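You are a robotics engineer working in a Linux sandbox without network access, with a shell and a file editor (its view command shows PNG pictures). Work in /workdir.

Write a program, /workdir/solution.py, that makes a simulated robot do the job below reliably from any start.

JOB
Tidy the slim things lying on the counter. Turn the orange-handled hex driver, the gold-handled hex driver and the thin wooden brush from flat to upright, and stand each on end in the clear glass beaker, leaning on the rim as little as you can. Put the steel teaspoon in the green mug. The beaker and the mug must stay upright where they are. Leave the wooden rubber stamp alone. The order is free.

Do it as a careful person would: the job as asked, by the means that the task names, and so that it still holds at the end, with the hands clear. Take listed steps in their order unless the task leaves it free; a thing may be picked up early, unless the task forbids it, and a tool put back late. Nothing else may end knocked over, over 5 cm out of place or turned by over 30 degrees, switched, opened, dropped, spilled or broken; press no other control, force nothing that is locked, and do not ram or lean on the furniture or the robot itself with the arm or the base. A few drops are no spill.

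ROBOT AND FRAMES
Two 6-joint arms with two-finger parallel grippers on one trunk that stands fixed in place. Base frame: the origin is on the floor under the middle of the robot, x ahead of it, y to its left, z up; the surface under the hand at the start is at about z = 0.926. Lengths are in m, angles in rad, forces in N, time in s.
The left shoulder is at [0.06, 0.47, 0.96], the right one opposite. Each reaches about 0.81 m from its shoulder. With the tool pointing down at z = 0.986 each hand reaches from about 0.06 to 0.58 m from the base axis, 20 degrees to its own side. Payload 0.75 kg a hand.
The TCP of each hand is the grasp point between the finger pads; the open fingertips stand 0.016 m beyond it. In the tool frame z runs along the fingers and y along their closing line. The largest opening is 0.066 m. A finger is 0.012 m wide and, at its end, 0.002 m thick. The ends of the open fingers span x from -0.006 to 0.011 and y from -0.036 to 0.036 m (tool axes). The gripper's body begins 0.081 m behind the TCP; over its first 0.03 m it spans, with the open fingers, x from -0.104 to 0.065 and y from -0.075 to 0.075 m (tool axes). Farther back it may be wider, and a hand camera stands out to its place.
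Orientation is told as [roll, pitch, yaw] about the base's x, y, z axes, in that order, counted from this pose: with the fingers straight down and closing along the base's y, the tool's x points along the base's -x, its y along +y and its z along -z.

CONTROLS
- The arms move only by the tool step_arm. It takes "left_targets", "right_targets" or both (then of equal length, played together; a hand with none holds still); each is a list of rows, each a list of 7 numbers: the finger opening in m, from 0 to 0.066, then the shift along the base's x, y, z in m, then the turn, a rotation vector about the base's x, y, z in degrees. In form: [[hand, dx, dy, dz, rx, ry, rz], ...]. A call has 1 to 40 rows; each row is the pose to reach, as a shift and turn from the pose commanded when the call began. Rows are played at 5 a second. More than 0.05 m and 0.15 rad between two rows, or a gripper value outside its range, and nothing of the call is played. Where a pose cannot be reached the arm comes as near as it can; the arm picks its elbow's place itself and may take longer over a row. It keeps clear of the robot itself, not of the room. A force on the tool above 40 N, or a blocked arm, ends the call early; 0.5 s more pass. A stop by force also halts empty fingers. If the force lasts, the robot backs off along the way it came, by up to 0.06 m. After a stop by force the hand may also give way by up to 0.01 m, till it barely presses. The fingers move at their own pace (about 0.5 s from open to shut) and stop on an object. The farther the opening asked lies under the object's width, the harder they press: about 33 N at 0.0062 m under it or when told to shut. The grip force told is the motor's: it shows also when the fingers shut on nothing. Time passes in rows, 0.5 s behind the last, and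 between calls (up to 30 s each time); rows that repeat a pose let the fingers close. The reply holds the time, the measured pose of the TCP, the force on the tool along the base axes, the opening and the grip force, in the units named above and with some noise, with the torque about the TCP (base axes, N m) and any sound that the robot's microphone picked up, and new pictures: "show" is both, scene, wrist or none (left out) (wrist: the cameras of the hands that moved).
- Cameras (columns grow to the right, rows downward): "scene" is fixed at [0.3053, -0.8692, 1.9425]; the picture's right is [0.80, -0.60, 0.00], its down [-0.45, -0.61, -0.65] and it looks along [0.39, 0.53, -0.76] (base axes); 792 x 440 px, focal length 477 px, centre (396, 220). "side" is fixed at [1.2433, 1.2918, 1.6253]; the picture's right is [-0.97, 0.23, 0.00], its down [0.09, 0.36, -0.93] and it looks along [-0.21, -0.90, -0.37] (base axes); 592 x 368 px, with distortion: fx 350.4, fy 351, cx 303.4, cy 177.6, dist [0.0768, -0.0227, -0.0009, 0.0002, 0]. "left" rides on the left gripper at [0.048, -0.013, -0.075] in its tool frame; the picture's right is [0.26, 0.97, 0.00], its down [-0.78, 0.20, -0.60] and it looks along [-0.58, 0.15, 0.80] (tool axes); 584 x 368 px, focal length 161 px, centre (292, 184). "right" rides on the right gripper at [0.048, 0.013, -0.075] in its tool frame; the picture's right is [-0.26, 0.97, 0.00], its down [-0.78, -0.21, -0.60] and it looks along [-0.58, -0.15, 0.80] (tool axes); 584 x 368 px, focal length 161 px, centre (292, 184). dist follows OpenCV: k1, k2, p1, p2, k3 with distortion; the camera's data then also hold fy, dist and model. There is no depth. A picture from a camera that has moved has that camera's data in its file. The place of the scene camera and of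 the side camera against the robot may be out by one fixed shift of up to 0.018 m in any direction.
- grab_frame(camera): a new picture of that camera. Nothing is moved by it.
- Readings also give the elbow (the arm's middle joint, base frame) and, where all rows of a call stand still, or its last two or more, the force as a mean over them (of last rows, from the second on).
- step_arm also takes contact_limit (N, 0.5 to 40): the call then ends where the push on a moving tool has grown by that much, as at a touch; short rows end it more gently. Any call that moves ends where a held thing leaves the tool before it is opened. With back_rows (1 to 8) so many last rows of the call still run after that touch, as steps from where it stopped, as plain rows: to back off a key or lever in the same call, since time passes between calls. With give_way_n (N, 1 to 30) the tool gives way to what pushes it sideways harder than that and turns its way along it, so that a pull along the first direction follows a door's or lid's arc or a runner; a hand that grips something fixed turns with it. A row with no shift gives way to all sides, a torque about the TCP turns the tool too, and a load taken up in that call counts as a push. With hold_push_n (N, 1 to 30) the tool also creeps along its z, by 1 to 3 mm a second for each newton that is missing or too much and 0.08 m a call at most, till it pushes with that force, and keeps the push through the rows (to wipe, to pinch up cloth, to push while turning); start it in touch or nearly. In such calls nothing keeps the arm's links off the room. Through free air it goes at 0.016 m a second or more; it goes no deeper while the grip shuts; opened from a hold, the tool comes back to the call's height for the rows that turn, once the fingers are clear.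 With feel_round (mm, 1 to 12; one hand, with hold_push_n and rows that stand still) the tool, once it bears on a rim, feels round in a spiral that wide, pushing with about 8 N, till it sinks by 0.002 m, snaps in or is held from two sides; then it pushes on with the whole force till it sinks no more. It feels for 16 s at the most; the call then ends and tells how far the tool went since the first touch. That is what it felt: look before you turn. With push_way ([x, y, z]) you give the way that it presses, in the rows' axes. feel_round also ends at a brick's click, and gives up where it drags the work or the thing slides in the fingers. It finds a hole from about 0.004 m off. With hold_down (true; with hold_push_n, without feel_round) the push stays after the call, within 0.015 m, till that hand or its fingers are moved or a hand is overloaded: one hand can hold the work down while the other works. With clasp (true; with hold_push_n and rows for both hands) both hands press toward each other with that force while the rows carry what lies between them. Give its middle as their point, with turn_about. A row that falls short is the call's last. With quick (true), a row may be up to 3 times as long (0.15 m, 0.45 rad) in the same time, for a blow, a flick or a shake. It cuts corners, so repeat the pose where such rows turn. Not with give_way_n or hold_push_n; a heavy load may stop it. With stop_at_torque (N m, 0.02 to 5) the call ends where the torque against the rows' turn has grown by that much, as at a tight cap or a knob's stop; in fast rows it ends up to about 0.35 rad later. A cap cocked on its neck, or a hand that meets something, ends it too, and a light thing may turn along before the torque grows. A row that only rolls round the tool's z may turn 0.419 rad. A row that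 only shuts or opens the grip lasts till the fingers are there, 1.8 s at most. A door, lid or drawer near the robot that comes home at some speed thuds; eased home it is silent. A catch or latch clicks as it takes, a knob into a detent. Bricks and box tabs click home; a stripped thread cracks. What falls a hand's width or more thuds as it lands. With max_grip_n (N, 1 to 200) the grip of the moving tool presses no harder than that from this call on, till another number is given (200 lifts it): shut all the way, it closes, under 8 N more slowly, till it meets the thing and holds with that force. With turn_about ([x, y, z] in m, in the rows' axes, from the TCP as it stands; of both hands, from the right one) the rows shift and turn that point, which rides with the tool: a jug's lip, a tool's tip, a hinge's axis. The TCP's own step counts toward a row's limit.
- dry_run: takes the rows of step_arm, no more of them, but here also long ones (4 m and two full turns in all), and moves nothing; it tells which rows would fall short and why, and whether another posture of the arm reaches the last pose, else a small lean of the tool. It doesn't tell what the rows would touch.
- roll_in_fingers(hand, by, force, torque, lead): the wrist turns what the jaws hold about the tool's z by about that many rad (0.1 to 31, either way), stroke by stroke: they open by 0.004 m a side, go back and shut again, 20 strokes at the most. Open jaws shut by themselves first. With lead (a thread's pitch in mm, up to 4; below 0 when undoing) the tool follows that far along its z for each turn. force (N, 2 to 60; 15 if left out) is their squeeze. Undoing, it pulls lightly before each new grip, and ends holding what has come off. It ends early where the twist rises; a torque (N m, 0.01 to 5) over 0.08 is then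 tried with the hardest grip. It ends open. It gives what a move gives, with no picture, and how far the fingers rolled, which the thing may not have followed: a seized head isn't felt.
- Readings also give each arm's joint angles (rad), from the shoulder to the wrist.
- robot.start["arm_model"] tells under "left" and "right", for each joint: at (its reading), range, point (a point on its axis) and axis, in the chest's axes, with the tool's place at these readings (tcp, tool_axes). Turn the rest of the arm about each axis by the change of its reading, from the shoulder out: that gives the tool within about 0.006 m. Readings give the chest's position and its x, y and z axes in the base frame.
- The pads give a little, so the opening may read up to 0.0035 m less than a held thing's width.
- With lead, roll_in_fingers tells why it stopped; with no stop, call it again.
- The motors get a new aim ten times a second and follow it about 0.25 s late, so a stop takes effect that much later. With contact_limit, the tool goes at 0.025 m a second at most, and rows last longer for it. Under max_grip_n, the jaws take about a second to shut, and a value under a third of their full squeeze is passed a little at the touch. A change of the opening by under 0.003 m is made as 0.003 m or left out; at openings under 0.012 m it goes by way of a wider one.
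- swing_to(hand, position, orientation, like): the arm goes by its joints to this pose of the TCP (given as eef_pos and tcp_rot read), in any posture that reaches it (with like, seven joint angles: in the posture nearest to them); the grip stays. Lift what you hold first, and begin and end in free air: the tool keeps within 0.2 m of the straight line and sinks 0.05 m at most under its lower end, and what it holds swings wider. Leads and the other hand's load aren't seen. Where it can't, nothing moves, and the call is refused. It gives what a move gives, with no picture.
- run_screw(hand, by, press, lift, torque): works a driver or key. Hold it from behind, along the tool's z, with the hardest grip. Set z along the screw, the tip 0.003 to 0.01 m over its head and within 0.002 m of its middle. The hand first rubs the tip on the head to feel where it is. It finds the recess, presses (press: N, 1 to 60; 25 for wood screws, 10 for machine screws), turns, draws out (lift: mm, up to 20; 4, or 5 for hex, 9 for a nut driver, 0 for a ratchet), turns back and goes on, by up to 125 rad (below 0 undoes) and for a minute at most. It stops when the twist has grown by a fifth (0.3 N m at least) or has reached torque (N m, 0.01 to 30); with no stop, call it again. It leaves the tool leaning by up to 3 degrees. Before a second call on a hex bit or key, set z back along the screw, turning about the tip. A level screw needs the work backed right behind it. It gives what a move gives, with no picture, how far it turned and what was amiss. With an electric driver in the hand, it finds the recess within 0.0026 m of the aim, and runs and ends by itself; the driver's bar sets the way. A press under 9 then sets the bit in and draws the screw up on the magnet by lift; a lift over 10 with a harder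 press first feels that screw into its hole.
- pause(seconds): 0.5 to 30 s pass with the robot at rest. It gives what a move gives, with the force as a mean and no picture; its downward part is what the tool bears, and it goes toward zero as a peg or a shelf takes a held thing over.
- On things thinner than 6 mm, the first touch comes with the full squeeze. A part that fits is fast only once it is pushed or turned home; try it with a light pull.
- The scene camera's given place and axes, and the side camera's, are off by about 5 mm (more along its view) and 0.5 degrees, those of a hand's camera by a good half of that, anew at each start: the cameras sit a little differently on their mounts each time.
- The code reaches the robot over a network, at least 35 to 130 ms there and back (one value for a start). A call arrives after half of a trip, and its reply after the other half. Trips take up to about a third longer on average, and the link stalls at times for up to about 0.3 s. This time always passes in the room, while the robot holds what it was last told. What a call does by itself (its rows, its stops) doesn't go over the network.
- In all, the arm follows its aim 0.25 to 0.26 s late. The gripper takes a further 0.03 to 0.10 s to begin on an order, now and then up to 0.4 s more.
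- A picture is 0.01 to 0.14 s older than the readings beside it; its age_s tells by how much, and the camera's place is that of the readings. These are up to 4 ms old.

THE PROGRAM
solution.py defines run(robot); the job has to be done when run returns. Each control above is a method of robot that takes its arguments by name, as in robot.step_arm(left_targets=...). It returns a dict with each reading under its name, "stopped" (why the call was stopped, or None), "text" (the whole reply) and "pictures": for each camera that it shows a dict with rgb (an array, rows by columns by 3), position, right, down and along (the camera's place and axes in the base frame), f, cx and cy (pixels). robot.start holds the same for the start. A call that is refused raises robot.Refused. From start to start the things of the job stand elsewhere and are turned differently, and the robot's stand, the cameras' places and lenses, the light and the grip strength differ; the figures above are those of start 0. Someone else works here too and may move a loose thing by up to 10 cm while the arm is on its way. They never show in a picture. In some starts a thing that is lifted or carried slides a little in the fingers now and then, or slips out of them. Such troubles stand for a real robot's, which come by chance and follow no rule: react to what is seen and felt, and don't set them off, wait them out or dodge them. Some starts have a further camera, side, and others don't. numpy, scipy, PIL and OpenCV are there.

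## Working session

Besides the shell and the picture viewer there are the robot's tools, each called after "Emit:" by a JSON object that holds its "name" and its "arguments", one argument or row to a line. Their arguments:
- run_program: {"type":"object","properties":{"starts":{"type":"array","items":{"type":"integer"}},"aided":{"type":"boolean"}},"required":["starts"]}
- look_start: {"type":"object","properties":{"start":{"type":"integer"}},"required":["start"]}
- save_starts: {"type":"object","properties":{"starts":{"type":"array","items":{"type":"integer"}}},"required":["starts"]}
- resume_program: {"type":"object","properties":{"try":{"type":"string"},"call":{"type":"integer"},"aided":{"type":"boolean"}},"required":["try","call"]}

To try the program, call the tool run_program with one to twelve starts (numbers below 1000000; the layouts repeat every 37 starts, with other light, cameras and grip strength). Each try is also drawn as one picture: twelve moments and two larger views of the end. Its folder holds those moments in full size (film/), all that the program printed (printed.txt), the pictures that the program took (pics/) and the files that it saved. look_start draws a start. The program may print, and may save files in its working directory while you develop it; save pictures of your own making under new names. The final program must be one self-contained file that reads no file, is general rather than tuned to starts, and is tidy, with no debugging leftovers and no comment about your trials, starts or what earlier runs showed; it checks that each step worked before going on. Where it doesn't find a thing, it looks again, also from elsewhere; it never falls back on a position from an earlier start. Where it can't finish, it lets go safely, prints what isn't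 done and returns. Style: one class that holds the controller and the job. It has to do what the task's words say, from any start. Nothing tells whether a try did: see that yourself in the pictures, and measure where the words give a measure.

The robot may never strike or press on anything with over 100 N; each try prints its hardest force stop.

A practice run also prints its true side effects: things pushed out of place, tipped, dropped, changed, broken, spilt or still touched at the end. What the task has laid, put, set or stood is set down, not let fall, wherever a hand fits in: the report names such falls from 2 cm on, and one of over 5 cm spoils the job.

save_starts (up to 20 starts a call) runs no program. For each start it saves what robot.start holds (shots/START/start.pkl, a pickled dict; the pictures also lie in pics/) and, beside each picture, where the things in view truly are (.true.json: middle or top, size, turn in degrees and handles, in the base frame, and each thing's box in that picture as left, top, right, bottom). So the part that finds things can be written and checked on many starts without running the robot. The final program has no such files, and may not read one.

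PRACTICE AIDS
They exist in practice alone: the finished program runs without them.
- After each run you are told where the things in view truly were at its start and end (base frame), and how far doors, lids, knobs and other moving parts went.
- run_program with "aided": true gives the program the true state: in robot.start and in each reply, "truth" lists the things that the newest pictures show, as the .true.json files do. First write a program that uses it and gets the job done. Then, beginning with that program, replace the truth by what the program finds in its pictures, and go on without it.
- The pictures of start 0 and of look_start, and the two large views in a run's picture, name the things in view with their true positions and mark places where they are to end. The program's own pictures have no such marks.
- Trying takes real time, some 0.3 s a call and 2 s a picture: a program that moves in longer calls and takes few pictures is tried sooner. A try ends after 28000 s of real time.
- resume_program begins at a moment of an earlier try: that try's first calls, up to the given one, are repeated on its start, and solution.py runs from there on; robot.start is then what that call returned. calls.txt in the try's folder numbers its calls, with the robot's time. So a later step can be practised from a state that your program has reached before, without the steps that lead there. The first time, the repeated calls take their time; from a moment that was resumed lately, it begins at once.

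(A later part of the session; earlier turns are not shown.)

```bash
cd /workdir; cat src/a_geometry.py; cat src/b_vision.py
```

```text
"""Stand two hex drivers and a brush upright in a beaker and put a teaspoon in a mug.

The arms first look the counter over and calibrate their own joint errors on what they see.
Each slim thing is then pinched near its upper end, turned upright, measured in the fingers
with the other hand's camera and set down on its flat end, so that it stands by itself.
What lies awkwardly is first raked nearer or laid down where a hand can take it better.
A setback is a RuntimeError; after one the hands are freed and lost things are looked for.
"""
from itertools import groupby
from types import SimpleNamespace as Record

import cv2
import numpy as np
from scipy.spatial import Delaunay
from scipy.spatial.transform import Rotation

X, Y, Z = np.eye(3)
COUNTER = 0.926
OTHER = {'left': 'right', 'right': 'left'}

# The part of the counter that is worked on, as lowest and highest x and y, and its middle.
BOUNDS = np.array([[0.24, -0.86], [0.9, 0.67]])
CENTRE = np.array([0.55, -0.05, COUNTER])

# The arm: lengths, the crank in the upper arm, and the part of each joint's range that is used.
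SHOULDER = {'left': np.array([0.06, 0.47, 0.96]), 'right': np.array([0.06, -0.47, 0.96])}
JOINT_SIGN = {'left': np.array([-1, 1, 1, -1, 1, -1]), 'right': np.ones(6)}
UPPER_ARM, FOREARM, WRIST_TO_TCP, CRANK = 0.30585, 0.300, 0.19974, 0.19595
JOINT_LOW = np.array([-1.7, -0.85, 0.40, -2.90, 0.22, -2.90])
JOINT_HIGH = np.array([1.7, 1.20, 2.55, 2.90, 2.12, 2.90])
STRETCHED_ELBOW = 0.88
REST = np.array([0.0, -0.5, 1.6, 0.0, 1.5, 0.0])
TOOL_DOWN = np.diag([-1.0, 1.0, -1.0])

# How far an arm may be from its readings: throughout, and from one posture to the next.
ARM_DOUBT = np.r_[np.radians([0.8, 1.2, 1.2, 1.5, 3, 3]), [0.009] * 3, [0.0008] * 3, [0.007] * 3]
SLACK_DOUBT = np.radians([0.1, 0.15, 0.15, 0.2, 0.2, 0.2])

# The hand in the tool frame. A finger's y counts from its pad; spheres are x, y, z, radius.
FINGERTIP = np.array([0.003, 0.0, 0.017])
FINGER_OUTLINE = np.array([[16.6, 25.1, -31.7], [7.6, 0.5, 17.9],
                           [-1.6, -0.1, 15.0], [-20.3, 5.5, -28.9]]) / 1000
FINGER_HULL = np.array([
    [[8, 0, 18], [8, 2, 18], [-2, 0, 17], [-2, 2, 17]],
    [[21, 0, -36], [18, 25, -32], [-21, 2, -32], [-16, 25, -34]],
    [[26, 3, -50], [26, 27, -50], [-21, 5, -56], [-21, 27, -56]],
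    [[20, 8, -70], [20, 29, -70], [-21, 8, -70], [-21, 29, -70]]]) / 1000
FINGER_SPHERES = np.array([
    [3, 0.5, 13, 5], [2.5, 2, 5, 7.5], [2, 4, -5, 10.5],
    [1, 7, -18, 15], [1, 10, -36, 20], [2.5, 13, -58, 24]]) / 1000
PALM_SPHERES = np.array([
    [0, 56, -100, 27], [0, -56, -100, 27], [0, 22, -104, 32], [0, -22, -104, 32],
    [-50, 0, -105, 28], [-84, 0, -110, 34], [50, 0, -88, 26],
    [0, 0, -145, 42], [0, 0, -195, 42]]) / 1000
TIP_SPHERES = 6
SHUT, AJAR, OPEN, WIDE = 0.0, 0.013, 0.026, 0.066

STAND_OFF = 0.05      # from where close work begins
OVER_RIM = 0.016      # how high a load passes over a vessel's rim
SPOT_RADIUS = 0.0165  # how far from the beaker's middle the rods stand
EMPTY = 0.0009        # the opening under which shut fingers hold nothing
LET_GO = 0.012        # how much the fingers open to let go
PRESS = 0.003         # how far below the beaker's floor a rod is aimed, to be sure that it stands
RAKE = 0.075          # how far the fingertips draw in what is out of reach
SHADOW = 0.007        # how far a shadow reaches around a thing
LARGEST_MOVE = 0.12   # how far from its place a thing is first looked for
NUDGE = 0.035         # how far a vessel is looked for while a load is in it
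SAFE_X = 0.40         # from where on a falling thing does not bounce off the counter's front
LEANING = 0.17        # the lean from which a rod is stood anew


# Geometry

def unit(vector):
    return vector / np.maximum(np.linalg.norm(vector, axis=-1, keepdims=True), 1e-12)


def dot(a, b):
    return np.sum(a * b, axis=-1)


def apply(matrix, vector):
    return (matrix @ np.asarray(vector)[..., None])[..., 0]


def transposed(matrix):
    return np.swapaxes(matrix, -1, -2)


def ramp(value, low, high):
    """0 at low, 1 at high, linear between them."""
    return np.clip((value - low) / (high - low), 0, 1)


def turn(axis, angle):
    """Rotation matrices about unit axes; both arguments broadcast."""
    angle = np.asarray(angle, float)[..., None, None]
    skew = np.cross(np.eye(3), np.asarray(axis, float)[..., None, :])
    return np.eye(3) + np.sin(angle) * skew + (1 - np.cos(angle)) * (skew @ skew)


def twist(vector):
    """Rotation matrices of rotation vectors."""
    return turn(unit(vector), np.linalg.norm(vector, axis=-1))


def rotation_vector(matrix):
    return Rotation.from_matrix(matrix).as_rotvec()


def level(angle):
    """Horizontal unit vectors with these headings."""
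    return np.stack([np.cos(angle), np.sin(angle), np.zeros_like(angle)], axis=-1)


def heading(vector):
    return np.arctan2(vector[..., 1], vector[..., 0])


def combinations(*options):
    """One flat array for each list of options, together holding every combination."""
    return [grid.ravel() for grid in np.meshgrid(*options, indexing='ij')]


def frame(origin, axes):
    """Homogeneous poses from origins and axes."""
    pose = np.zeros(np.broadcast_shapes(origin.shape[:-1], axes.shape[:-2]) + (4, 4))
    pose[..., :3, :3], pose[..., :3, 3], pose[..., 3, 3] = axes, origin, 1
    return pose


def placed(pose, points):
    """A thing's own points in the frame that its pose is given in."""
    return points @ transposed(pose[..., :3, :3]) + pose[..., None, :3, 3]


def shifted(pose, shift):
    return frame(shift, np.eye(3)) @ pose


def nudged(pose, change, pivot):
    """A pose shifted along and turned about its own axes, at a pivot on its x axis."""
    axes = twist(change[..., 3:])
    return pose @ frame(change[..., :3] + pivot * (X - axes[..., 0]), axes)


def drawn_back(tool, distance):
    return tool @ frame(-distance * Z, np.eye(3))


def lifted(tool):
    """Where a tool goes to take what it has pinched off the counter."""
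    return shifted(drawn_back(tool, 0.02), 0.025 * Z)


# The arms' joints

def forward(hand, joints):
    """TCP, tool axes, elbow and wrist for joint angles of any batch shape."""
    q = np.moveaxis(joints, -1, 0)
    base = turn(Z, q[0])
    elbow = SHOULDER[hand] + UPPER_ARM * (base @ turn(Y, q[1] + CRANK))[..., 2]
    forearm = base @ turn(Y, q[1] + q[2])
    wrist = elbow + FOREARM * forearm[..., 2]
    axes = forearm @ turn(Z, q[3]) @ turn(Y, q[4]) @ turn(Z, q[5])
    return wrist + WRIST_TO_TCP * axes[..., 2], axes, elbow, wrist


def inverse(hand, tcp, axes):
    """Joint angles with the elbow up and the wrist bent forward; out of reach, it is straight."""
    wrist = tcp - WRIST_TO_TCP * axes[..., 2] - SHOULDER[hand]
    cosine = (dot(wrist, wrist) - UPPER_ARM ** 2 - FOREARM ** 2) / (2 * UPPER_ARM * FOREARM)
    bend = np.arccos(np.clip(cosine, -1, 1))
    swing = heading(wrist)
    lean = (np.arctan2(np.hypot(wrist[..., 0], wrist[..., 1]), wrist[..., 2])
            - np.arctan2(FOREARM * np.sin(bend), UPPER_ARM + FOREARM * np.cos(bend)))
    rest = transposed(turn(Z, swing) @ turn(Y, lean + bend)) @ axes
    return np.stack([swing, lean - CRANK, bend + CRANK, heading(rest[..., 2]),
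                     np.arccos(np.clip(rest[..., 2, 2], -1, 1)),
                     np.arctan2(rest[..., 2, 1], -rest[..., 2, 0])], axis=-1)


def joint_room(joints):
    """The least angle left to a limit; rolled over, the hand's body limits the wrist's bend."""
    room = np.minimum(joints - JOINT_LOW, JOINT_HIGH - joints).min(axis=-1)
    bend_limit = JOINT_HIGH[4] - 0.17 * ramp(np.abs(joints[..., 5]), 1.0, 2.0)
    return np.minimum(room, bend_limit - joints[..., 4])


def overreached(joints):
    """Whether the arm is so stretched and low that its friction would read as a blow."""
    return (joints[..., 1] > 0.78) & (joints[..., 2] < 0.64)


def friction_lag(joints):
    """How far each joint rests from its command after its angle has risen, and has fallen."""
    load = np.sin(joints[1] + CRANK)
    return (np.array([-2, -1.5 + 9.5 * load, -1, -2, -2, -3]) / 1000,
            np.array([2, 31 + 26 * load, 14, 3, 7, 3]) / 1000)


def resample(corners, step):
    """Joint angles along a polyline, about step apart, and their distance along it."""
    along = np.r_[0, np.cumsum(np.abs(np.diff(corners, axis=0)).max(axis=1) + 1e-9)]
    stations = np.linspace(0, along[-1], int(along[-1] / step) + 2)
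    return np.stack([np.interp(stations, along, column) for column in corners.T], 1), stations
# The things

# A thing is 'lying', 'held', 'standing' on its foot or, like the spoon, just 'inside' its vessel.
# It is 'lost' while it has to be looked for, and 'missing' if that was in vain.
# A slim thing's origin is its foot, the end it will stand on, and its x runs along it.
# Its shape tells what it looks like and how it is handled:
#   bars     stripes of one colour: point, direction, half sizes, colour, contrast
#   ends     where a stripe stops: point, way out, radius, offset aside, colour, contrast
#   spots    points that have a colour, or with a negative weight lack it: point, colour, weight
#   seed     a colour to look for, and a point that has it
#   loyalty  how much better it has to show elsewhere to be taken as moved
#   bulk     what to keep clear of: point, radius, rise
#   cover    what hides other things: point, radius
#   holds    where it can be pinched: point, width, cost
#   hoops    the heights at which a vessel's wall has to be in view to tell its place
#   sight    from how far a vessel's place can be told from one view
ORANGE, GOLD, WOOD, GREEN, WARM, DARK, STEEL, SHINY = range(8)


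def bars(first, last, count, radius, colour, contrast, direction=X):
    return [[*(along * direction), *direction, radius, radius, radius, colour, contrast]
            for along in np.linspace(first, last, count)]


def beads(first, last, radius):
    count = int((last - first) / 0.011)
    return [[along, 0, 0, radius, radius]
            for along in np.linspace(first + radius, last - radius, count)]


def new_shape(**parts):
    """A shape with these parts, and the usual ones for the rest."""
    tables = {'bars': 11, 'ends': 10, 'spots': 5, 'bulk': 5, 'holds': 5}
    parts.update({name: np.reshape(parts.get(name, []), (-1, width))
                  for name, width in tables.items()})
    parts['cover'] = np.reshape(parts.get('cover', parts['bulk'][:, :4]), (-1, 4))
    usual = {'length': 0.0, 'height': 0.0, 'round': False, 'vessel': None, 'loyalty': 1.4}
    return Record(**{**usual, **parts})


def driver_shape(colour):
    """A hex driver: a handle of this colour at the foot, and a thin brass shaft."""
    return new_shape(
        length=0.165, height=0.008, vessel='beaker', loyalty=1.1, seed=(colour, 0.041 * X),
        bars=bars(0.009, 0.077, 7, 0.0088, colour, 0.7) + bars(0.099, 0.156, 5, 0.0017, WARM, 0.25),
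        ends=[[along, 0, 0, *out, 0.0055, aside, colour, 0.7]
              for along, out in ((0.0005, -X), (0.087, X)) for aside in (-0.004, 0.004)
              ] + [[0.1627, 0, 0, *X, 0.001, 0, WARM, 0.2]],
        spots=[[-0.014, 0, 0, colour, -1.0]],
        bulk=beads(0, 0.088, 0.0095) + beads(0.087, 0.165, 0.003),
        holds=[[0.122, 0, 0, 0.0034, 0], [0.134, 0, 0, 0.0034, 1], [0.11, 0, 0, 0.0034, 1],
               [0.15, 0, 0, 0.0034, 3], [0.06, 0, 0, 0.018, 0], [0.02, 0, 0, 0.017, 1]])


def spoon_point(along):
    """A point of the spoon's middle line, which arches between the bowl and the handle's end."""
    return [along, 0, np.interp(along, [0.03, 0.055, 0.08, 0.1, 0.12],
                                [0, 0.0035, 0.0015, -0.0026, -0.0045])]


WORK_AREA = np.column_stack(combinations(np.linspace(0.35, 0.78, 6), np.linspace(-0.75, 0.55, 14),
                                         [COUNTER]))
RIM_RADIUS, RIM_HEIGHT, BORE_RADIUS = 0.0345, 0.094, 0.032
MUG_HANDLE = np.array([[55, 0, 80], [68, 0, 73], [72, 0, 58], [64, 0, 40], [52, 0, 28]]) / 1000
RODS = ('orange driver', 'gold driver', 'brush')
ORDER = (*RODS, 'spoon')
RING = level(np.linspace(0, 2 * np.pi, 20, endpoint=False))
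SHAPES = {
    'orange driver': driver_shape(ORANGE),
    'gold driver': driver_shape(GOLD),
    'brush': new_shape(
        length=0.159, height=0.0055, vessel='beaker', loyalty=1.1, seed=(WOOD, 0.055 * X),
        bars=bars(0.007, 0.103, 8, 0.0055, WOOD, 0.6) + bars(0.142, 0.152, 2, 0.006, WARM, 0.12),
        ends=[[0, 0, 0, *-X, 0.005, 0, WOOD, 0.6], [0.114, 0, 0, *X, 0, 0, WOOD, 0.6]],
        spots=[[-0.011, 0, 0, WOOD, -1.0], [0.125, 0, 0, WOOD, -2.0]],
        bulk=beads(0, 0.159, 0.007),
        holds=[[0.123, 0, 0, 0.014, 0], [0.108, 0, 0, 0.013, 1], [0.07, 0, 0, 0.012, 0],
               [0.04, 0, 0, 0.011, 1], [0.015, 0, 0, 0.011, 3]]),
    'spoon': new_shape(
        length=0.14, height=0.007, vessel='mug', seed=(STEEL, 0.022 * X),
        bars=[[*spoon_point(along), *X, 0, *section, 0.45]
              for stations, *section in (((0.012, 0.018, 0.024, 0.03), 0.0135, 0.004, STEEL),
                                         ((0.055, 0.07, 0.085), 0.0025, 0.0015, SHINY),
                                         ((0.1, 0.111, 0.122, 0.132), 0.004, 0.0015, SHINY))
              for along in stations],
        ends=[[0, 0, 0, *-X, 0, 0, STEEL, 0.45], [*spoon_point(0.14), *X, 0, 0, SHINY, 0.45]],
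        spots=[[-0.01, 0, 0, STEEL, -1.0], [*spoon_point(0.149), STEEL, -1.0]],
        bulk=beads(0, 0.055, 0.015) + beads(0.05, 0.14, 0.006),
        holds=[[*spoon_point(0.098), 0.007, 0], [*spoon_point(0.108), 0.008, 1.5],
               [*spoon_point(0.07), 0.005, 0]]),
    'beaker': new_shape(
        round=True, floor=0.004, hoops=[RIM_HEIGHT], sight=0.52,
        seed=(None, RIM_RADIUS * X + RIM_HEIGHT * Z),
        bars=[[*(RIM_RADIUS * out + RIM_HEIGHT * Z), *np.cross(Z, out), *[0.0008] * 3, DARK, 0.15]
              for out in RING],
        bulk=[[0, 0, 0, 0.038, 0.095]], cover=[]),
    'mug': new_shape(
        round=True, floor=0.01, hoops=[RIM_HEIGHT, 0.02], sight=0.7, seed=(GREEN, 0.02 * Z),
        bars=bars(0.01, 0.035, 4, 0.039, GREEN, 0.7, Z),
        ends=[[0, 0, z, *out, radius * np.cos(angle), radius * np.sin(angle), GREEN, 0.7]
              for z, out, radius in ((0.004, -Z, 0.038), (0.095, Z, -0.039))
              for angle in np.linspace(-1, 1, 5)],
        bulk=[[0, 0, 0, 0.04, 0.095], [0.048, 0, 0, 0.01, 0.088], [0.066, 0, 0, 0.012, 0.085]],
        cover=[[0, 0, 0.018, 0.043], [0, 0, 0.048, 0.043], [0, 0, 0.078, 0.043],
               [0.058, 0, 0.068, 0.021], [0.055, 0, 0.04, 0.021]]),
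    'stamp': new_shape(
        seed=(WOOD, 0.01 * Z),
        spots=([[0, 0, z, WOOD, 1.0] for z in (0.025, 0.04, 0.055, 0.068)]
               + [[x, y, 0.012, WOOD, 0.6] for x in (-0.022, 0.022) for y in (-0.008, 0.008)]
               + [[*(0.05 * out + 0.01 * Z), WOOD, -0.3] for out in RING[::4]]),
        bulk=[[0, 0, 0, 0.038, 0.03], [0, 0, 0, 0.02, 0.08]],
        cover=[[0, 0, 0.012, 0.036], [0, 0, 0.055, 0.025]]),
< truncated lines 319-335 >
def whereabouts(thing):
    return CENTRE if thing.pose is None else middle(thing)


def tips(thing):
    return placed(thing.pose, np.outer([0, thing.shape.length], X))


def displacement(thing, former):
    """How far a thing's ends are, at most, from where a former pose had them."""
    ends = np.outer([0, thing.shape.length], X)
    return np.linalg.norm(placed(thing.pose, ends) - placed(former, ends), axis=1).max()


def lean(thing):
    """A slim thing's angle from upright."""
    return np.arccos(np.clip(thing.pose[2, 0], -1, 1))


# Finding shapes in pictures

def project(camera, points):
    """Pixels and depths of points; a batch of cameras broadcasts against them."""
    local = apply(transposed(camera.axes), points - camera.eye)
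    depth = local[..., 2]
    return camera.centre + camera.focal * local[..., :2] / np.maximum(depth, 1e-3)[..., None], depth


def back_project(camera, pixels, height):
    """Where the rays through these pixels come down to a height; NaN where they do not."""
    rays = np.c_[(pixels - camera.centre) / camera.focal, np.ones(len(pixels))] @ camera.axes.T
    drop = np.where(rays[:, 2] < -0.05, rays[:, 2], np.nan)
    return camera.eye + rays * ((height - camera.eye[2]) / drop)[:, None]


def look_up(image, pixels, depth, outside):
    """The image's values at the nearest pixels."""
    column, row = np.moveaxis(np.rint(np.clip(pixels, -9, 9999)).astype(int), -1, 0)
    inside = ((column >= 0) & (column < image.shape[1]) & (row >= 0) & (row < image.shape[0])
              & (depth > 0.02))
    return np.where(inside, image[row * inside, column * inside], outside)


def finger_shape(camera, opening):
    """The edges of the open fingertips in the tool frame, as the hand's own camera sees them."""
    stations = [(a, b, share) for a, b in ((1, 0), (2, 3)) for share in (0.07, 0.15, 0.25, 0.35)]
    stations += [(1, 2, share) for share in (0.3, 0.5, 0.7)]
    ends = []
    for side in (1, -1):
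        corners = (FINGER_OUTLINE + [0, opening / 2, 0]) * [1, side, 1]
        for a, b, share in stations:
            point = corners[a] + share * (corners[b] - corners[a])
            out = unit(np.cross(corners[b] - corners[a], point - camera.eye))
            out *= np.sign(out @ (point - corners.mean(axis=0)))
            ends.append([*point, *out, 0, 0, 0, 0.5])
    return new_shape(ends=ends)


def colour_maps(rgb, counter, hidden):
    """How far each pixel has each colour, with the counter's pixels taken as grey."""
    image = cv2.GaussianBlur(rgb.astype(np.float32), (0, 0), 0.6)
    pixels = image[counter]
    brightness = pixels.sum(axis=1)
    low, high = np.percentile(brightness, [55, 88])
    grey = np.median(pixels[(brightness >= low) & (brightness <= high)], axis=0)
    red, green, blue = np.moveaxis(image / np.maximum(grey, 1), -1, 0)
    warm = (red - blue) / (red + blue + 0.1)
    hue = (red - green) / np.maximum(red - blue, 0.03) + 0.15 * warm
    clipped = ramp(image[..., 0], 235, 250)
    cool = np.maximum(red, blue)
    greenness = (green - cool) / (green + cool + 0.1)
    light = (red + green + blue) / 3
    coloured = np.maximum(ramp(warm, 0.15, 0.3), ramp(greenness, 0.08, 0.16))
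    plain = ((light > 0.4) & (light < 1.4) & (coloured < 0.3) & ~hidden).astype(np.float32)
    around = ((cv2.blur(light * plain, (71, 71)) + 0.01) / (cv2.blur(plain, (71, 71)) + 0.01))
    steel = ramp(light / around, 0.9, 0.35) * (1 - coloured)
    shiny = np.maximum(steel, ramp(light / around, 1.1, 1.6) * (1 - coloured))
    return np.stack([
        ramp(warm, 0.15, 0.7) * ramp(hue, 0.6, 0.68),
        ramp(warm * (1 + 0.6 * clipped), 0.1, 0.42) * ramp(hue, 0.5, 0.45)
        * np.maximum(ramp(hue, 0.18, 0.28), clipped),
        ramp(warm, 0.07, 0.34) * ramp(hue, 0.43, 0.49) * ramp(hue, 0.69, 0.61),
        ramp(greenness, 0.03, 0.2),
        np.clip(warm, 0, 0.6),
        -np.log(light + 0.1),
        *(cv2.morphologyEx(metal.astype(np.float32), cv2.MORPH_CLOSE, np.ones((3, 3)))
          for metal in (steel, shiny))]).astype(np.float16)


def sample(view, colour, points):
    """A view's colour maps at points in its camera's frame; NaN where it does not see."""
    depth = np.maximum(points[..., 2], 1e-3)
    height, width = view.maps.shape[1:]
    centre, focal = view.camera.centre, view.camera.focal
    column = np.clip(centre[0] + focal * points[..., 0] / depth, 0, width - 1.01)
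    row = np.clip(centre[1] + focal * points[..., 1] / depth, 0, height - 1.01)
    left, top = column.astype(np.int32), row.astype(np.int32)
    right, below = column - left, row - top
    index = (colour.astype(np.int32) * height + top) * width + left
    upper, lower = (view.maps.take(start) * (1 - right) + view.maps.take(start + 1) * right
                    for start in (index, index + width))
    return np.where(depth > 0.02, upper * (1 - below) + lower * below, np.nan)


def in_camera(view, poses):
    """Poses in a view's camera frame, and the camera's place in the frames of the poses."""
    relative = np.linalg.inv(frame(view.camera.eye, view.camera.axes)) @ poses
    eye = -apply(transposed(relative[..., :3, :3]), relative[..., :3, 3])
    return relative.astype(np.float32), eye[..., None, :].astype(np.float32)


def crossing(view, points, along, across):
    """The picture's normal to a line, and the step across the line that is one pixel along it."""
    depth = np.maximum(points[..., 2:], 0.02)
    along, across = (way[..., :2] - points[..., :2] * way[..., 2:] / depth
                     for way in (along, across))
    normal = unit(along[..., ::-1] * np.float32([-1, 1]))
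    slant = np.maximum(np.abs(dot(normal, across)), 0.1)
    return normal, depth[..., 0] / (view.camera.focal * slant)


def end_edges(ends, eye):
    """Where the ends' outlines lie for an eye, the way along them and the way out across them."""
    sight, outward = unit(ends[:, :3] - eye), ends[:, 3:6]
    facing = dot(sight, outward)[..., None]
    away = unit(sight - facing * outward)
    along = np.cross(outward, away)
    return (ends[:, :3] - ends[:, 6:7] * np.sign(facing) * away + ends[:, 7:8] * along,
            along, unit(outward - facing * sight))


def likeness(views, shape, poses):
    """How well a shape shows at these poses where it can be seen, and how much of it can."""
    bar, end, spot = (part.astype(np.float32) for part in (shape.bars, shape.ends, shape.spots))
    worth = np.r_[np.ones(len(bar)), np.full(len(end), 0.6), spot[:, 4]]
    total = seen = 0
    distances = [np.linalg.norm(poses[..., :3, 3] - view.camera.eye, axis=-1) for view in views]
    weights = (np.maximum(np.min(distances, axis=0), 0.3) / np.maximum(distances, 0.3)) ** 2
    for view, weight in zip(views, weights):
        relative, eye = in_camera(view, poses)
        across = unit(np.cross(bar[:, 3:6], bar[:, :3] - eye))
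        half = np.linalg.norm(across * bar[:, 6:9], axis=-1)
        points, axes = placed(relative, bar[:, :3]), transposed(relative[..., :3, :3])
        across = across @ axes
        pixel = crossing(view, points, bar[:, 3:6] @ axes, across)[1]
        inner, outer = np.maximum(0.55 * half, 0.8 * pixel), 1.15 * half + 2.6 * pixel
        left, right, *inside = (sample(view, bar[:, 9], points + offset[..., None] * across)
                                for offset in (-outer, outer, -inner, 0 * inner, inner))
        wide = ramp(half / pixel, 0.5, 2.5)
        filled = np.where(bar[:, 9] == GREEN, np.min(inside, axis=0), np.mean(inside, axis=0))
        stripe = (wide * filled + (1 - wide) * np.max(inside, axis=0)
                  - np.where(bar[:, 9] >= STEEL, np.maximum(left, right), np.fmax(left, right)))
        stripe = np.clip(stripe / (bar[:, 10] * np.clip(half / pixel, 0.6, 1)), 0, 1)
        edges, _, out = end_edges(end, eye)
        edges = edges @ axes + relative[..., None, :3, 3]
        out = out @ axes * (0.001 + 1.5 * edges[..., 2:] / view.camera.focal)
        step = sample(view, end[:, 8], edges - out) - sample(view, end[:, 8], edges + out)
        marked = sample(view, spot[:, 3], placed(relative, spot[:, :3]))
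        shown = np.concatenate([stripe, np.clip(step / end[:, 9], 0, 1), marked], axis=-1)
        total += weight * (np.nan_to_num(shown) @ worth)
        seen += weight * (np.isfinite(shown) @ worth.clip(0))
    whole = worth.clip(0).sum()
    return total / (seen + 0.2 * (whole - seen).clip(0)), seen / whole


def evidence(like, seen):
    """A likeness, counted the more, the more of the shape it rests on."""
    return like * np.sqrt(seen / (seen + 1.5))


def trace(view, shape, pose, reach):
    """Find a shape's bars and ends within some pixels of where a pose puts them.

    Each mark is a point of the shape, the pixel found, the picture's normal there and a doubt.
    """
    relative, eye = in_camera(view, pose)
    bar, end = shape.bars, shape.ends
    edges, edgeways, out = end_edges(end, eye)
    local = np.r_[bar[:, :3], edges]
    across = np.r_[unit(np.cross(bar[:, 3:6], bar[:, :3] - eye)), out]
    half = np.r_[np.linalg.norm(across[:len(bar)] * bar[:, 6:9], axis=-1), np.zeros(len(end))]
    colour, contrast = np.r_[bar[:, 9:], end[:, 8:]].T
    along = np.r_[bar[:, 3:6], edgeways] @ relative[:3, :3].T
    points, across = placed(relative, local), across @ relative[:3, :3].T
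    normal, pixel = crossing(view, points, along, across)
    half = np.where(half > 0, np.maximum(half / pixel, 0.7), 0)
    blur = np.maximum(np.clip(0.3 * half, 0.9, 1.4), 0.18 * half)
    steps = np.linspace(-1, 1, 91) * (half + reach + 2.5 * blur)[:, None]
    profile = sample(view, colour[:, None],
                     points[:, None] + (steps * pixel[:, None])[..., None] * across[:, None])
    shifts = np.linspace(-reach, reach, 61)
    slopes = []
    for side in (1, -1):
        lag = (steps[:, None] - shifts[:, None] - side * half[:, None, None]) / blur[:, None, None]
        kernel = -side * lag * np.exp(-lag ** 2 / 2)
        kernel -= kernel.mean(axis=-1, keepdims=True)
        slopes.append(2 * apply(kernel, profile) / np.abs(kernel).sum(axis=-1))
    both = np.sqrt(np.clip(slopes, 0, None).prod(axis=0))
    response = np.where(half[:, None] > 0, both, slopes[0])
    peak = np.argmax(np.nan_to_num(response), axis=1)
    rows = np.arange(len(peak))
    weaker = np.where(half > 0, np.minimum(*slopes)[rows, peak], response[rows, peak])
    good = (weaker > 0.25 * contrast) & (peak > 0) & (peak < len(shifts) - 1)
    found = points + (shifts[peak] * pixel)[:, None] * across
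    found = view.camera.centre + view.camera.focal * found[:, :2] / np.maximum(found[:, 2:], 0.02)
    doubt = np.hypot(0.35, np.where(half > 0, 0.0003 / pixel + 0.03 * half, 0.0008 / pixel))
    return np.c_[local, found, normal, doubt][good]


def misfit(camera, points, marks):
    """How far points project from their marks, in units of the marks' doubt."""
    return dot(project(camera, points)[0] - marks[:, 3:5], marks[:, 5:7]) / marks[:, 7]


def trust(residual):
    """The weight of a mark in a fit, which falls off for outliers."""
    return 1 / (1 + (residual / 2) ** 2)


def fit(views, shape, pose, spread, pivot, reaches=(4, 2.5, 2)):
    """The pose near this one that best fits the marks traced in the views, and the marks."""
    change = np.zeros(6)
    for reach in reaches:
        marks = [trace(view, shape, nudged(pose, change * spread, pivot), reach) for view in views]
        for _ in range(4):
            trials = nudged(pose, (change + 1e-3 * np.eye(7, 6, -1)) * spread, pivot)
            residual = np.concatenate([misfit(view.camera, placed(trials, found[:, :3]), found)
                                       for view, found in zip(views, marks)], axis=1)
            slope = (residual[1:] - residual[0]) / 1e-3
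            weighted = slope * trust(residual[0] * 2 / reach)
            change -= np.linalg.solve(weighted @ slope.T + np.eye(6),
                                      weighted @ residual[0] + change)
    return nudged(pose, change * spread, pivot), marks


def climb(views, shape, poses, spread, pivot, random):
    """The best pose that a random search finds from these, its likeness and its share seen."""
    for scale in (1, 0.6, 0.35, 0.2, 0):
        like, seen = likeness(views, shape, poses)
        order = np.argsort(-evidence(like, seen))[:int(4 + 30 * scale)]
        if scale:
            changes = random.normal(0, scale, (len(order), 500 // len(order), 6)) * spread
            changes[:, 0] = 0
            poses = nudged(poses[order, None], changes, pivot).reshape(-1, 4, 4)
    return poses[order[0]], like[order[0]], seen[order[0]]


def identify(views, shape, expected, suggest, spread, pivot, loyalty, random):
    """Fit a shape from an expected pose, if any, or from the poses that suggest() gives.

    Those have to do better by the factor loyalty. Its likeness is 0 if it is not seen well enough.
    """
    def fitted(start, least_like=0.45, least_seen=0.3):
        pose = fit(views, shape, start, spread, pivot, (5, 3, 2))[0] if len(shape.bars) else start
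        like, seen = likeness(views, shape, pose)
        return pose, like * (like > least_like and seen > least_seen), evidence(like, seen)

    pose, like, support = (None, 0, 0) if expected is None else fitted(expected)
    if like * loyalty < 1 and len(others := suggest()):
        start = climb(views, shape, others, spread, pivot, random)[0]
        other = fitted(start) if expected is None else fitted(start, max(0.55, 1.1 * like), 0.5)
        if other[1] and other[2] > support * loyalty:
            return other[:2]
    return pose, like


def candidates(view, shape, centre, radius):
    """Poses on the counter that the coloured pixels of a view suggest within a circle."""
    colour, anchor = shape.seed
    if colour is None:
        dark = np.nan_to_num(view.maps[DARK], nan=2.0).astype(np.float32)
        strength = 4 * cv2.morphologyEx(dark, cv2.MORPH_TOPHAT, np.ones((7, 7), np.uint8))
        strength *= (view.maps[WARM] < 0.15) & (view.maps[GREEN] < 0.3)
    else:
        strength = np.nan_to_num(view.maps[colour])
    rows, columns = np.nonzero((strength > 0.5) & view.near_plain)
    points = back_project(view.camera, np.c_[columns, rows], COUNTER + shape.height + anchor[2])
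    rays = points - view.camera.eye
    points = points[(np.linalg.norm(points[:, :2] - centre[:2], axis=1) < radius + 0.06)
                    & ((BOUNDS[0] < points[:, :2]) & (points[:, :2] < BOUNDS[1])).all(axis=1)
                    & (np.linalg.norm(rays, axis=1) < 0.7) & (unit(rays)[:, 2] < -0.22)]
    for cell in 0.005 * 1.2 ** np.arange(30):
        cells = np.unique(np.floor(points[:, :2] / cell), axis=0, return_index=True)[1]
        if len(cells) <= 250:
            break
    angles = np.linspace(0, 2 * np.pi, 60 if anchor[0] else 16, endpoint=False)
    index, angle = combinations(cells, angles)
    origins = points[index] - anchor[0] * level(angle)
    return resting(shape, np.c_[origins[:, :2], angle * (not shape.round)])
```

```bash
cd /workdir; sed -n 108,135p src/b_vision.py; cat src/c_motion.py
```

```text
        spots=([[0, 0, z, WOOD, 1.0] for z in (0.025, 0.04, 0.055, 0.068)]
               + [[x, y, 0.012, WOOD, 0.6] for x in (-0.022, 0.022) for y in (-0.008, 0.008)]
               + [[*(0.05 * out + 0.01 * Z), WOOD, -0.3] for out in RING[::4]]),
        bulk=[[0, 0, 0, 0.038, 0.03], [0, 0, 0, 0.02, 0.08]],
        cover=[[0, 0, 0.012, 0.036], [0, 0, 0.055, 0.025]]),
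}


def resting(shape, place):
    """The pose of a thing that rests on the counter at x, y and a heading."""
    height = np.full(place.shape[:-1] + (1,), COUNTER + shape.height)
    return frame(np.concatenate([place[..., :2], height], axis=-1), turn(Z, place[..., 2]))


def at_rest(shape):
    return 'lying' if shape.length else 'standing'


def middle(thing):
    return placed(thing.pose, thing.shape.length / 2 * X[None])[0]


def whereabouts(thing):
    return CENTRE if thing.pose is None else middle(thing)


def tips(thing):
    return placed(thing.pose, np.outer([0, thing.shape.length], X))
class Tidier:
    """Controls both arms and does the job."""

    def __init__(self, robot):
        self.robot = robot
        self.reply = robot.start
        self.random = np.random.default_rng(0)
        self.arms = {hand: self.new_arm(hand) for hand in OTHER}
        self.things = {name: Record(name=name, shape=shape, state='lost', pose=None, origin=None)
                       for name, shape in SHAPES.items()}
        self.footprints = []
        self.lifts_left = 4
        self.surveyed = False

    # Readings and calibration

    def new_arm(self, hand):
        """An arm's camera mount, calibration, last commands, load and plans."""
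        picture = self.robot.start['pictures'][hand]
        tcp, axes = forward(hand, self.joints(hand))[:2]
        camera = self.given_camera(picture)
        mount = Record(eye=axes.T @ (camera.eye - tcp), axes=axes.T @ camera.axes,
                       focal=camera.focal, centre=camera.centre)
        return Record(mount=mount, size=picture['rgb'].shape[:2], error=np.zeros(15),
                      shift=np.zeros(3), command=None, opening=WIDE,
                      load=None, booked=[], exit=None, tried=[])

    @staticmethod
    def given_camera(picture):
        axes = np.array([picture['right'], picture['down'], picture['along']]).T
        return Record(eye=np.array(picture['position']),
                      axes=Rotation.from_matrix(axes).as_matrix(), focal=picture['f'],
                      centre=np.array([picture['cx'], picture['cy']]) - 0.5)

    def joints(self, hand):
        return np.delete(self.reply[hand + '_joint angles'], 2) * JOINT_SIGN[hand]

    def width(self, hand):
        return self.reply[hand + '_grip_width']

    def has_slipped(self, hand):
        return bool(self.arms[hand].load) and self.width(hand) < EMPTY

    def frames(self, hand, joints, error=None):
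        """True TCP, tool axes, elbow and wrist at these readings.

        An arm's error is six joint offsets, a shift of its base and its camera's shift and turn.
        """
        error = self.arms[hand].error if error is None else error
        tcp, axes, elbow, wrist = forward(hand, joints + error[..., :6])
        shift = error[..., 6:9]
        return tcp + shift, axes, elbow + shift, wrist + shift

    def tool(self, hand):
        return self.frames(hand, self.joints(hand))[:2]

    def solve(self, hand, tcp, axes):
        """The readings at which the tool is truly at this pose."""
        error = self.arms[hand].error
        return inverse(hand, tcp - error[6:9], axes) - error[:6]

    def camera(self, hand, joints, mount=None, error=None):
        """Where a hand's camera truly is at these readings."""
        mount = mount or self.arms[hand].mount
        error = self.arms[hand].error if error is None else error
        tcp, axes = self.frames(hand, joints, error)[:2]
        return Record(eye=tcp + apply(axes, mount.eye + self.arms[hand].shift + error[..., 9:12]),
                      axes=axes @ twist(error[..., 12:15]) @ mount.axes,
                      focal=mount.focal, centre=mount.centre)

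    # Room for the arms

    def spheres(self, hand, joints, opening):
        """Centres and radii of spheres that cover the arm, fingertips first."""
        fingers = np.repeat(FINGER_SPHERES + [0, opening / 2, 0, 0], 2, axis=0)
        fingers[::2, 1] *= -1
        local = np.r_[fingers, PALM_SPHERES]
        tcp, axes, elbow, wrist = (np.expand_dims(part, joints.ndim - 1)
                                   for part in self.frames(hand, joints))
        share = np.linspace(0, 0.83, 6)[:, None]
        centres = np.concatenate([tcp + apply(axes, local[:, :3]), elbow + share * (wrist - elbow),
                                  elbow + share[1:4] * (SHOULDER[hand] - elbow)], axis=-2)
        return centres, np.r_[local[:, 3], np.full(9, 0.04)]

    def over_vessel(self, thing):
        """Whether a slim thing was last known in or over its vessel."""
        vessel = self.things.get(thing.shape.vessel)
        return (vessel is not None and vessel.state == 'standing' and thing.pose is not None
                and np.linalg.norm((thing.pose - vessel.pose)[:2, 3]) < 0.05)

    def posts(self, ignore=()):
        """What the arms have to avoid, as upright cylinders: x, y, radius, top.

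        What may stand tall but has no known pose blocks all the room that it could take.
        """
        trunk, whole_counter = [0.0, 0.0, 0.16, 2.0], [20.28, 0.0, 20.0]
        posts = [[trunk]]
        for thing in self.things.values():
            if thing.state in ('lying', 'standing') and thing.name not in ignore:
                centres = placed(thing.pose, thing.shape.bulk[:, :3])
                radii, rise = thing.shape.bulk[:, 3:].T
                posts.append(np.c_[centres[:, :2], radii, centres[:, 2] + rise])
            elif thing.state == 'lost' and not thing.shape.length:
                known = self.surveyed and thing.pose is not None
                area = [*thing.pose[:2, 3], 0.14] if known else whole_counter
                posts.append([[*area, COUNTER + 0.12]])
            elif thing.state in ('lost', 'missing', 'inside') and self.over_vessel(thing):
                posts.append([[*self.things[thing.shape.vessel].pose[:2, 3], 0.06,
                               COUNTER + thing.shape.length + 0.005]])
        return np.concatenate(posts)

    def gaps(self, centres, radii, ignore=()):
        """Each sphere's distance from the things on the counter."""
        x, y, radius, top = self.posts(ignore).astype(np.float32).T
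        centres = centres.astype(np.float32)[..., None, :]
        beside = np.hypot(centres[..., 0] - x, centres[..., 1] - y) - radius
        above = centres[..., 2] - top
        distance = np.where((beside > 0) & (above > 0), np.hypot(beside, above),
                            np.maximum(beside, above))
        return distance.min(axis=-1) - radii

    def clearance(self, hand, joints, opening, ignore=(), tips_down=False, alone=False):
        """The arm's distance from the counter, the things on it and, with spare, the other arm."""
        centres, radii = self.spheres(hand, joints, opening)
        heights = (centres[..., 2] - radii - COUNTER)[..., TIP_SPHERES if tips_down else 0:]
        gap = np.minimum(self.gaps(centres, radii, ignore).min(axis=-1), heights.min(axis=-1))
        if alone:
            return gap
        others, other_radii = self.body(OTHER[hand])
        apart = np.linalg.norm(centres[..., None, :] - others, axis=-1) - other_radii
        return np.minimum(gap, (apart.min(axis=-1) - radii).min(axis=-1) - 0.02)

    def load_spheres(self, hand, joints):
        load = self.arms[hand].load
        bulk = load.thing.shape.bulk
        return placed(frame(*self.frames(hand, joints)[:2]) @ load.held, bulk[:, :3]), bulk[:, 3]

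    def body(self, hand):
        """Spheres that cover an arm as it stands and where it is about to go, with its load."""
        parts = [self.spheres(hand, joints, self.width(hand))
                 for joints in [self.joints(hand), *self.arms[hand].booked]]
        if self.arms[hand].load:
            parts.append(self.load_spheres(hand, self.joints(hand)))
        return [np.concatenate(part) for part in zip(*parts)]

    def free_room(self, hand, joints):
        """The clearance of the arm and of its load, which is to stay over the counter."""
        gap = self.clearance(hand, joints, self.width(hand))
        if self.arms[hand].load:
            centres, radii = self.load_spheres(hand, joints)
            others, other_radii = self.body(OTHER[hand])
            apart = np.linalg.norm(centres[..., None, :] - others, axis=-1) - other_radii
            gaps = np.minimum(self.gaps(centres, radii), apart.min(axis=-1) - radii)
            gaps = np.minimum(gaps, centres[..., 2] - radii - COUNTER)
            gap = np.minimum(np.minimum(gap, gaps.min(axis=-1)), centres[..., 0].mean(-1) - 0.33)
        return gap

    def low_sweep(self, hand, joints):
        """How far each path takes the hand or its load across the counter below the rims."""
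        parts = [self.spheres(hand, joints, self.width(hand))]
        if self.arms[hand].load:
            parts.append(self.load_spheres(hand, joints))
        centres = np.concatenate([centres for centres, _ in parts], axis=-2)
        heights = centres[..., 2] - np.concatenate([radii for _, radii in parts]) - COUNTER
        low = ramp(heights, 0.125, 0.095) * (centres[..., 0] > BOUNDS[0, 0])
        steps = np.linalg.norm(np.diff(centres[..., :2], axis=1), axis=-1)
        return (steps * (low[:, 1:] + low[:, :-1]) / 2).sum(axis=1).max(axis=-1)

    def paths(self, hand, start, goal, count=250):
        """Many joint paths with two corners, those first that are short and keep high.

        Keeping high avoids things that were moved without being noticed.
        """
        shares = np.sort(self.random.uniform(-0.1, 1.1, (count, 2, 1)), axis=1).clip(0, 1)
        tcp, axes = self.frames(hand, np.array([start, goal]))[:2]
        raised = self.solve(hand, tcp + self.random.uniform(0, 0.18, (count, 2, 1)) * Z, axes)
        detours = self.random.normal([0, -0.15, -0.1, 0, 0, 0], [0.2, 0.2, 0.2, 0.3, 0.3, 0.3],
                                     (count, 2, 6)) * np.linspace(0, 2, count)[:, None, None]
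        corners = np.r_[start + shares * (goal - start) + detours, raised + 0.2 * detours]
        corners = np.clip(corners, np.minimum(JOINT_LOW, start), np.maximum(JOINT_HIGH, start))
        paths = np.array([[start, *pair, goal] for pair in corners])
        legs = np.linspace(paths[:, :-1], paths[:, 1:], 7, axis=2).reshape(len(paths), -1, 6)
        length = np.linalg.norm(np.diff(paths, axis=1) * [3, 3, 2, 1, 1, 0.5], axis=-1).sum(axis=1)
        stretch = overreached(legs) + 0.4 * ramp(legs[..., 2], 0.8, 0.5)
        return paths[np.argsort(length + 25 * self.low_sweep(hand, legs) + stretch.sum(axis=1))]

    def route(self, hand, goal):
        """The best joint path to the goal that keeps clear of everything."""
        start = self.joints(hand)
        ends = self.free_room(hand, np.array([start, goal])) - 0.002
        paths = self.paths(hand, start, goal)
        for margin in (0.03, 0.012):
            for path in paths:
                joints, along = resample(path, 0.035)
                needed = np.minimum(margin, np.minimum(ends[0] + 0.03 * along,
                                                       ends[1] + 0.03 * along[::-1]))
                if (joint_room(joints).min() > min(joint_room(start), 0) - 0.03
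                        and (self.free_room(hand, joints[::4]) > needed[::4]).all()
                        and (self.free_room(hand, joints) > needed).all()):
                    return path
        raise RuntimeError(f'no free way for the {hand} arm')

    # Moving

    def accept(self, hand, command, reply):
        """Note the reply to a command, which is only still known if it was carried out."""
        self.reply = reply
        self.arms[hand].command = None if reply['stopped'] else command
        if self.has_slipped(hand):
            raise RuntimeError('it has slipped out of the fingers')
        if reply['stopped']:
            raise RuntimeError(f"the {hand} arm {reply['stopped']}")

    def swing(self, hand, command):
        """Go to a joint command with swing_to."""
        tcp, axes = forward(hand, command)[:2]
        self.accept(hand, command, self.robot.swing_to(
            hand=hand, position=tcp.tolist(),
            orientation=Rotation.from_matrix(axes @ TOOL_DOWN).as_euler('xyz').tolist(),
            like=np.insert(command * JOINT_SIGN[hand], 2, 0).tolist()))

    def play(self, hand, commands):
        """Pass through joint commands as rows of step_arm, and dwell on the last."""
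        arm, commands = self.arms[hand], np.r_[commands, commands[-1:]]
        for first in range(0, len(commands), 40):
            chunk = commands[first:first + 40]
            tcp, axes = forward(hand, np.r_[[arm.command], chunk])[:2]
            rows = np.c_[np.full(len(chunk), arm.opening), tcp[1:] - tcp[0],
                         np.degrees(rotation_vector(axes[1:] @ axes[0].T))]
            self.accept(hand, chunk[-1], self.robot.step_arm(**{hand + '_targets': rows.tolist()}))

    def command(self, hand):
        """The arm's joint command; if it is not known, it gets one that leaves it where it is."""
        if self.arms[hand].command is None:
            self.swing(hand, self.joints(hand) - np.mean(friction_lag(self.joints(hand)), axis=0))
        return self.arms[hand].command

    def send(self, hand, commands):
        """Carry out joint commands.

        While a stretched elbow bends, its friction reads as a force that would stop step_arm.
        """
        elbow = np.r_[self.command(hand)[2], commands[:, 2]]
        tight = (elbow[:-1] < STRETCHED_ELBOW) & (np.diff(elbow) > 0)
        for is_tight, rows in groupby(range(len(commands)), lambda row: tight[row]):
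            part = commands[list(rows)]
            if is_tight:
                steps = np.linalg.norm(np.diff(forward(hand, part)[0], axis=0), axis=1)
                stretch = np.r_[0, np.cumsum(steps)] // 0.02
                for command in part[np.r_[np.diff(stretch) > 0, True]]:
                    self.swing(hand, command)
            else:
                self.play(hand, part)

    def follow(self, hand, path):
        """Pass through these joint angles, one a row, leading each joint by its friction."""
        commands, previous = [self.command(hand)], self.joints(hand)
        lag = previous - commands[0]
        for joints in path:
            rising, falling = friction_lag(joints)
            if len(path) == 1:
                rising, falling = np.minimum(rising, lag), np.maximum(falling, lag)
            step = joints - previous
            lag = np.where(step > 5e-4, rising, np.where(step < -5e-4, falling, lag))
            previous = np.where(np.abs(step) > 5e-4, joints, previous)
            tcp, axes = forward(hand, np.array([commands[-1], joints - lag]))[:2]
            rows = int(max(np.linalg.norm(tcp[1] - tcp[0]) / 0.046,
                           np.linalg.norm(rotation_vector(axes[1] @ axes[0].T)) / 0.138)) + 1
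            commands.extend(np.linspace(commands[-1], joints - lag, rows + 1)[1:])
        self.send(hand, np.array(commands[1:]))

    def travel(self, hand, goal):
        """Go to these joint angles through free air, starting and ending gently."""
        joints = resample(self.route(hand, goal), 0.01)[0]
        tcp, axes = forward(hand, joints)[:2]
        turns = np.linalg.norm(rotation_vector(axes[1:] @ transposed(axes[:-1])), axis=1)
        rows = np.maximum(np.linalg.norm(np.diff(tcp, axis=0), axis=1) / 0.035, turns / 0.125)
        rows = np.maximum(rows, np.abs(np.diff(joints, axis=0)).max(axis=1) / 0.15)
        along = np.r_[0, np.cumsum(rows)] * (1.5 if self.arms[hand].load else 1)
        count = int(along[-1]) + 3
        speed = np.minimum(np.minimum(np.arange(count) + 1, count - np.arange(count)), 3)
        stations = np.cumsum(speed) / speed.sum() * along[-1]
        self.follow(hand, np.stack([np.interp(stations, along, column) for column in joints.T], 1))

    def glide(self, hand, tcp, axes=None, step=0.008, settle=False):
        """Move the tool along a straight line; to settle is to correct what is left of the way."""
        start, start_axes = self.tool(hand)
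        swing = np.zeros(3) if axes is None else rotation_vector(axes @ start_axes.T)
        rows = int(max(np.linalg.norm(tcp - start) / step, np.linalg.norm(swing) / 0.05)) + 2
        share = np.linspace(0, 1, rows + 1)[1:, None]
        path = self.solve(hand, start + share * (tcp - start), twist(share * swing) @ start_axes)
        if joint_room(path).min() < -0.06 or np.abs(np.diff(path, axis=0)).max() > 0.4:
            raise RuntimeError(f'the {hand} arm cannot follow the line')
        self.follow(hand, path)
        if settle:
            self.follow(hand, path[-1:])

    def ease(self, hand):
        """Stop pressing on what the tool has met, so that it does not sink when it lets go."""
        joints = self.joints(hand)
        rising, falling = friction_lag(joints)
        eased = np.clip(self.command(hand), joints - falling, joints - rising)
        self.play(hand, np.linspace(self.command(hand), eased, 4)[1:])

    def grip(self, hand, opening):
        self.arms[hand].opening = opening
        self.play(hand, self.command(hand)[None])

    def rest(self, hand):
        if np.abs(self.joints(hand) - REST).max() > 0.1:
            self.travel(hand, REST)

    # Choosing where to look from

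    def finger_mask(self, hand, opening, grow):
        """The pixels of a hand's camera that its own fingers cover."""
        arm = self.arms[hand]
        mask = np.zeros(arm.size, np.uint8)
        for side in (1, -1):
            hull = (FINGER_HULL + [0, opening / 2, 0]) * [1, side, 1]
            pixels = project(arm.mount, hull - arm.shift)[0]
            for section in range(len(pixels) - 1):
                corners = pixels[section:section + 2].reshape(-1, 2).astype(np.int32)
                cv2.fillConvexPoly(mask, cv2.convexHull(corners), 1)
        mask[-25:] = 1
        return cv2.dilate(mask, np.ones((2 * grow + 1,) * 2, np.uint8)) > 0

    def covers(self, ignore=()):
        """Spheres that cover what is on the counter and may hide other things."""
        parts = [np.c_[placed(thing.pose, thing.shape.cover[:, :3]), thing.shape.cover[:, 3]]
                 for thing in self.things.values()
                 if thing.state in ('lying', 'standing') and thing.name not in ignore]
        spheres = np.concatenate([np.zeros((0, 4)), *parts])
        return spheres[:, :3], spheres[:, 3]

    def viewpoint(self, hand, targets, merit, ignore=(), border=15, shielded=None):
        """Joint angles with the best merit(joints, rays, seen) for looking at the targets.

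        Only so many of the first targets as are shielded can be hidden by things or the other arm.
        """
        arm, hidden = self.arms[hand], self.finger_mask(hand, self.width(hand), border + 5)
        if arm.load:
            bulk = arm.load.thing.shape.bulk
            hidden |= self.outline(Record(camera=arm.mount, rgb=hidden),
                                   placed(arm.load.held, bulk[:, :3]), bulk[:, 3] + 0.008)
        hidden[:border] = hidden[:, :border] = hidden[:, -border:] = True
        other = OTHER[hand]
        last = [self.joints(other), *self.arms[other].booked][-1]
        centres, radii = (np.concatenate(part) for part in
                          zip(self.covers(ignore), self.spheres(other, last, self.width(other))))
        bearing = heading(targets.mean(axis=0) - SHOULDER[hand])
        joints = self.random.uniform([bearing - 0.8, -0.7, 0.5, -2.0, 0.35, -2.7],
                                     [bearing + 0.8, 1.1, 2.3, 2.0, 1.9, 2.7], (8000, 6))
        for spread in (0.25, 0.12, 0.05):
            joints = joints[(joint_room(joints) > 0.1) & ~overreached(joints)]
            joints = joints[self.frames(hand, joints)[0][:, 2] > COUNTER + 0.06]
            camera = self.camera(hand, joints[:, None])
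            rays = targets - camera.eye
            seen = ~look_up(hidden, *project(camera, targets), True)
            best = np.argsort(-merit(joints, rays, seen))[:400]
            joints, rays, seen = joints[best], rays[best], seen[best]
            towards = centres - camera.eye[best]
            nearest = unit(rays[:, :shielded]) @ transposed(towards)
            missed = dot(towards, towards)[:, None] - nearest ** 2 > radii ** 2
            seen[:, :shielded] &= (missed | (nearest < 0)).all(axis=-1)
            height = self.frames(hand, joints)[0][:, 2] - COUNTER
            stretched, low = ramp(joints[:, 2], 0.9, 0.5), ramp(height, 0.14, 0.08)
            value = (1 - 0.3 * stretched) * (1 - 0.3 * low) * merit(joints, rays, seen)
            value -= 100 * ramp(self.free_room(hand, joints), 0.04, 0)
            joints = joints[np.argsort(-value)[:20]]
            best = joints[0]
            nearby = np.repeat(joints, 60, axis=0)
            joints = np.r_[joints, nearby + self.random.normal(0, spread, nearby.shape)]
        if self.free_room(hand, best) < 0.025:
            raise RuntimeError(f'no room for the {hand} hand to look')
        return best
```

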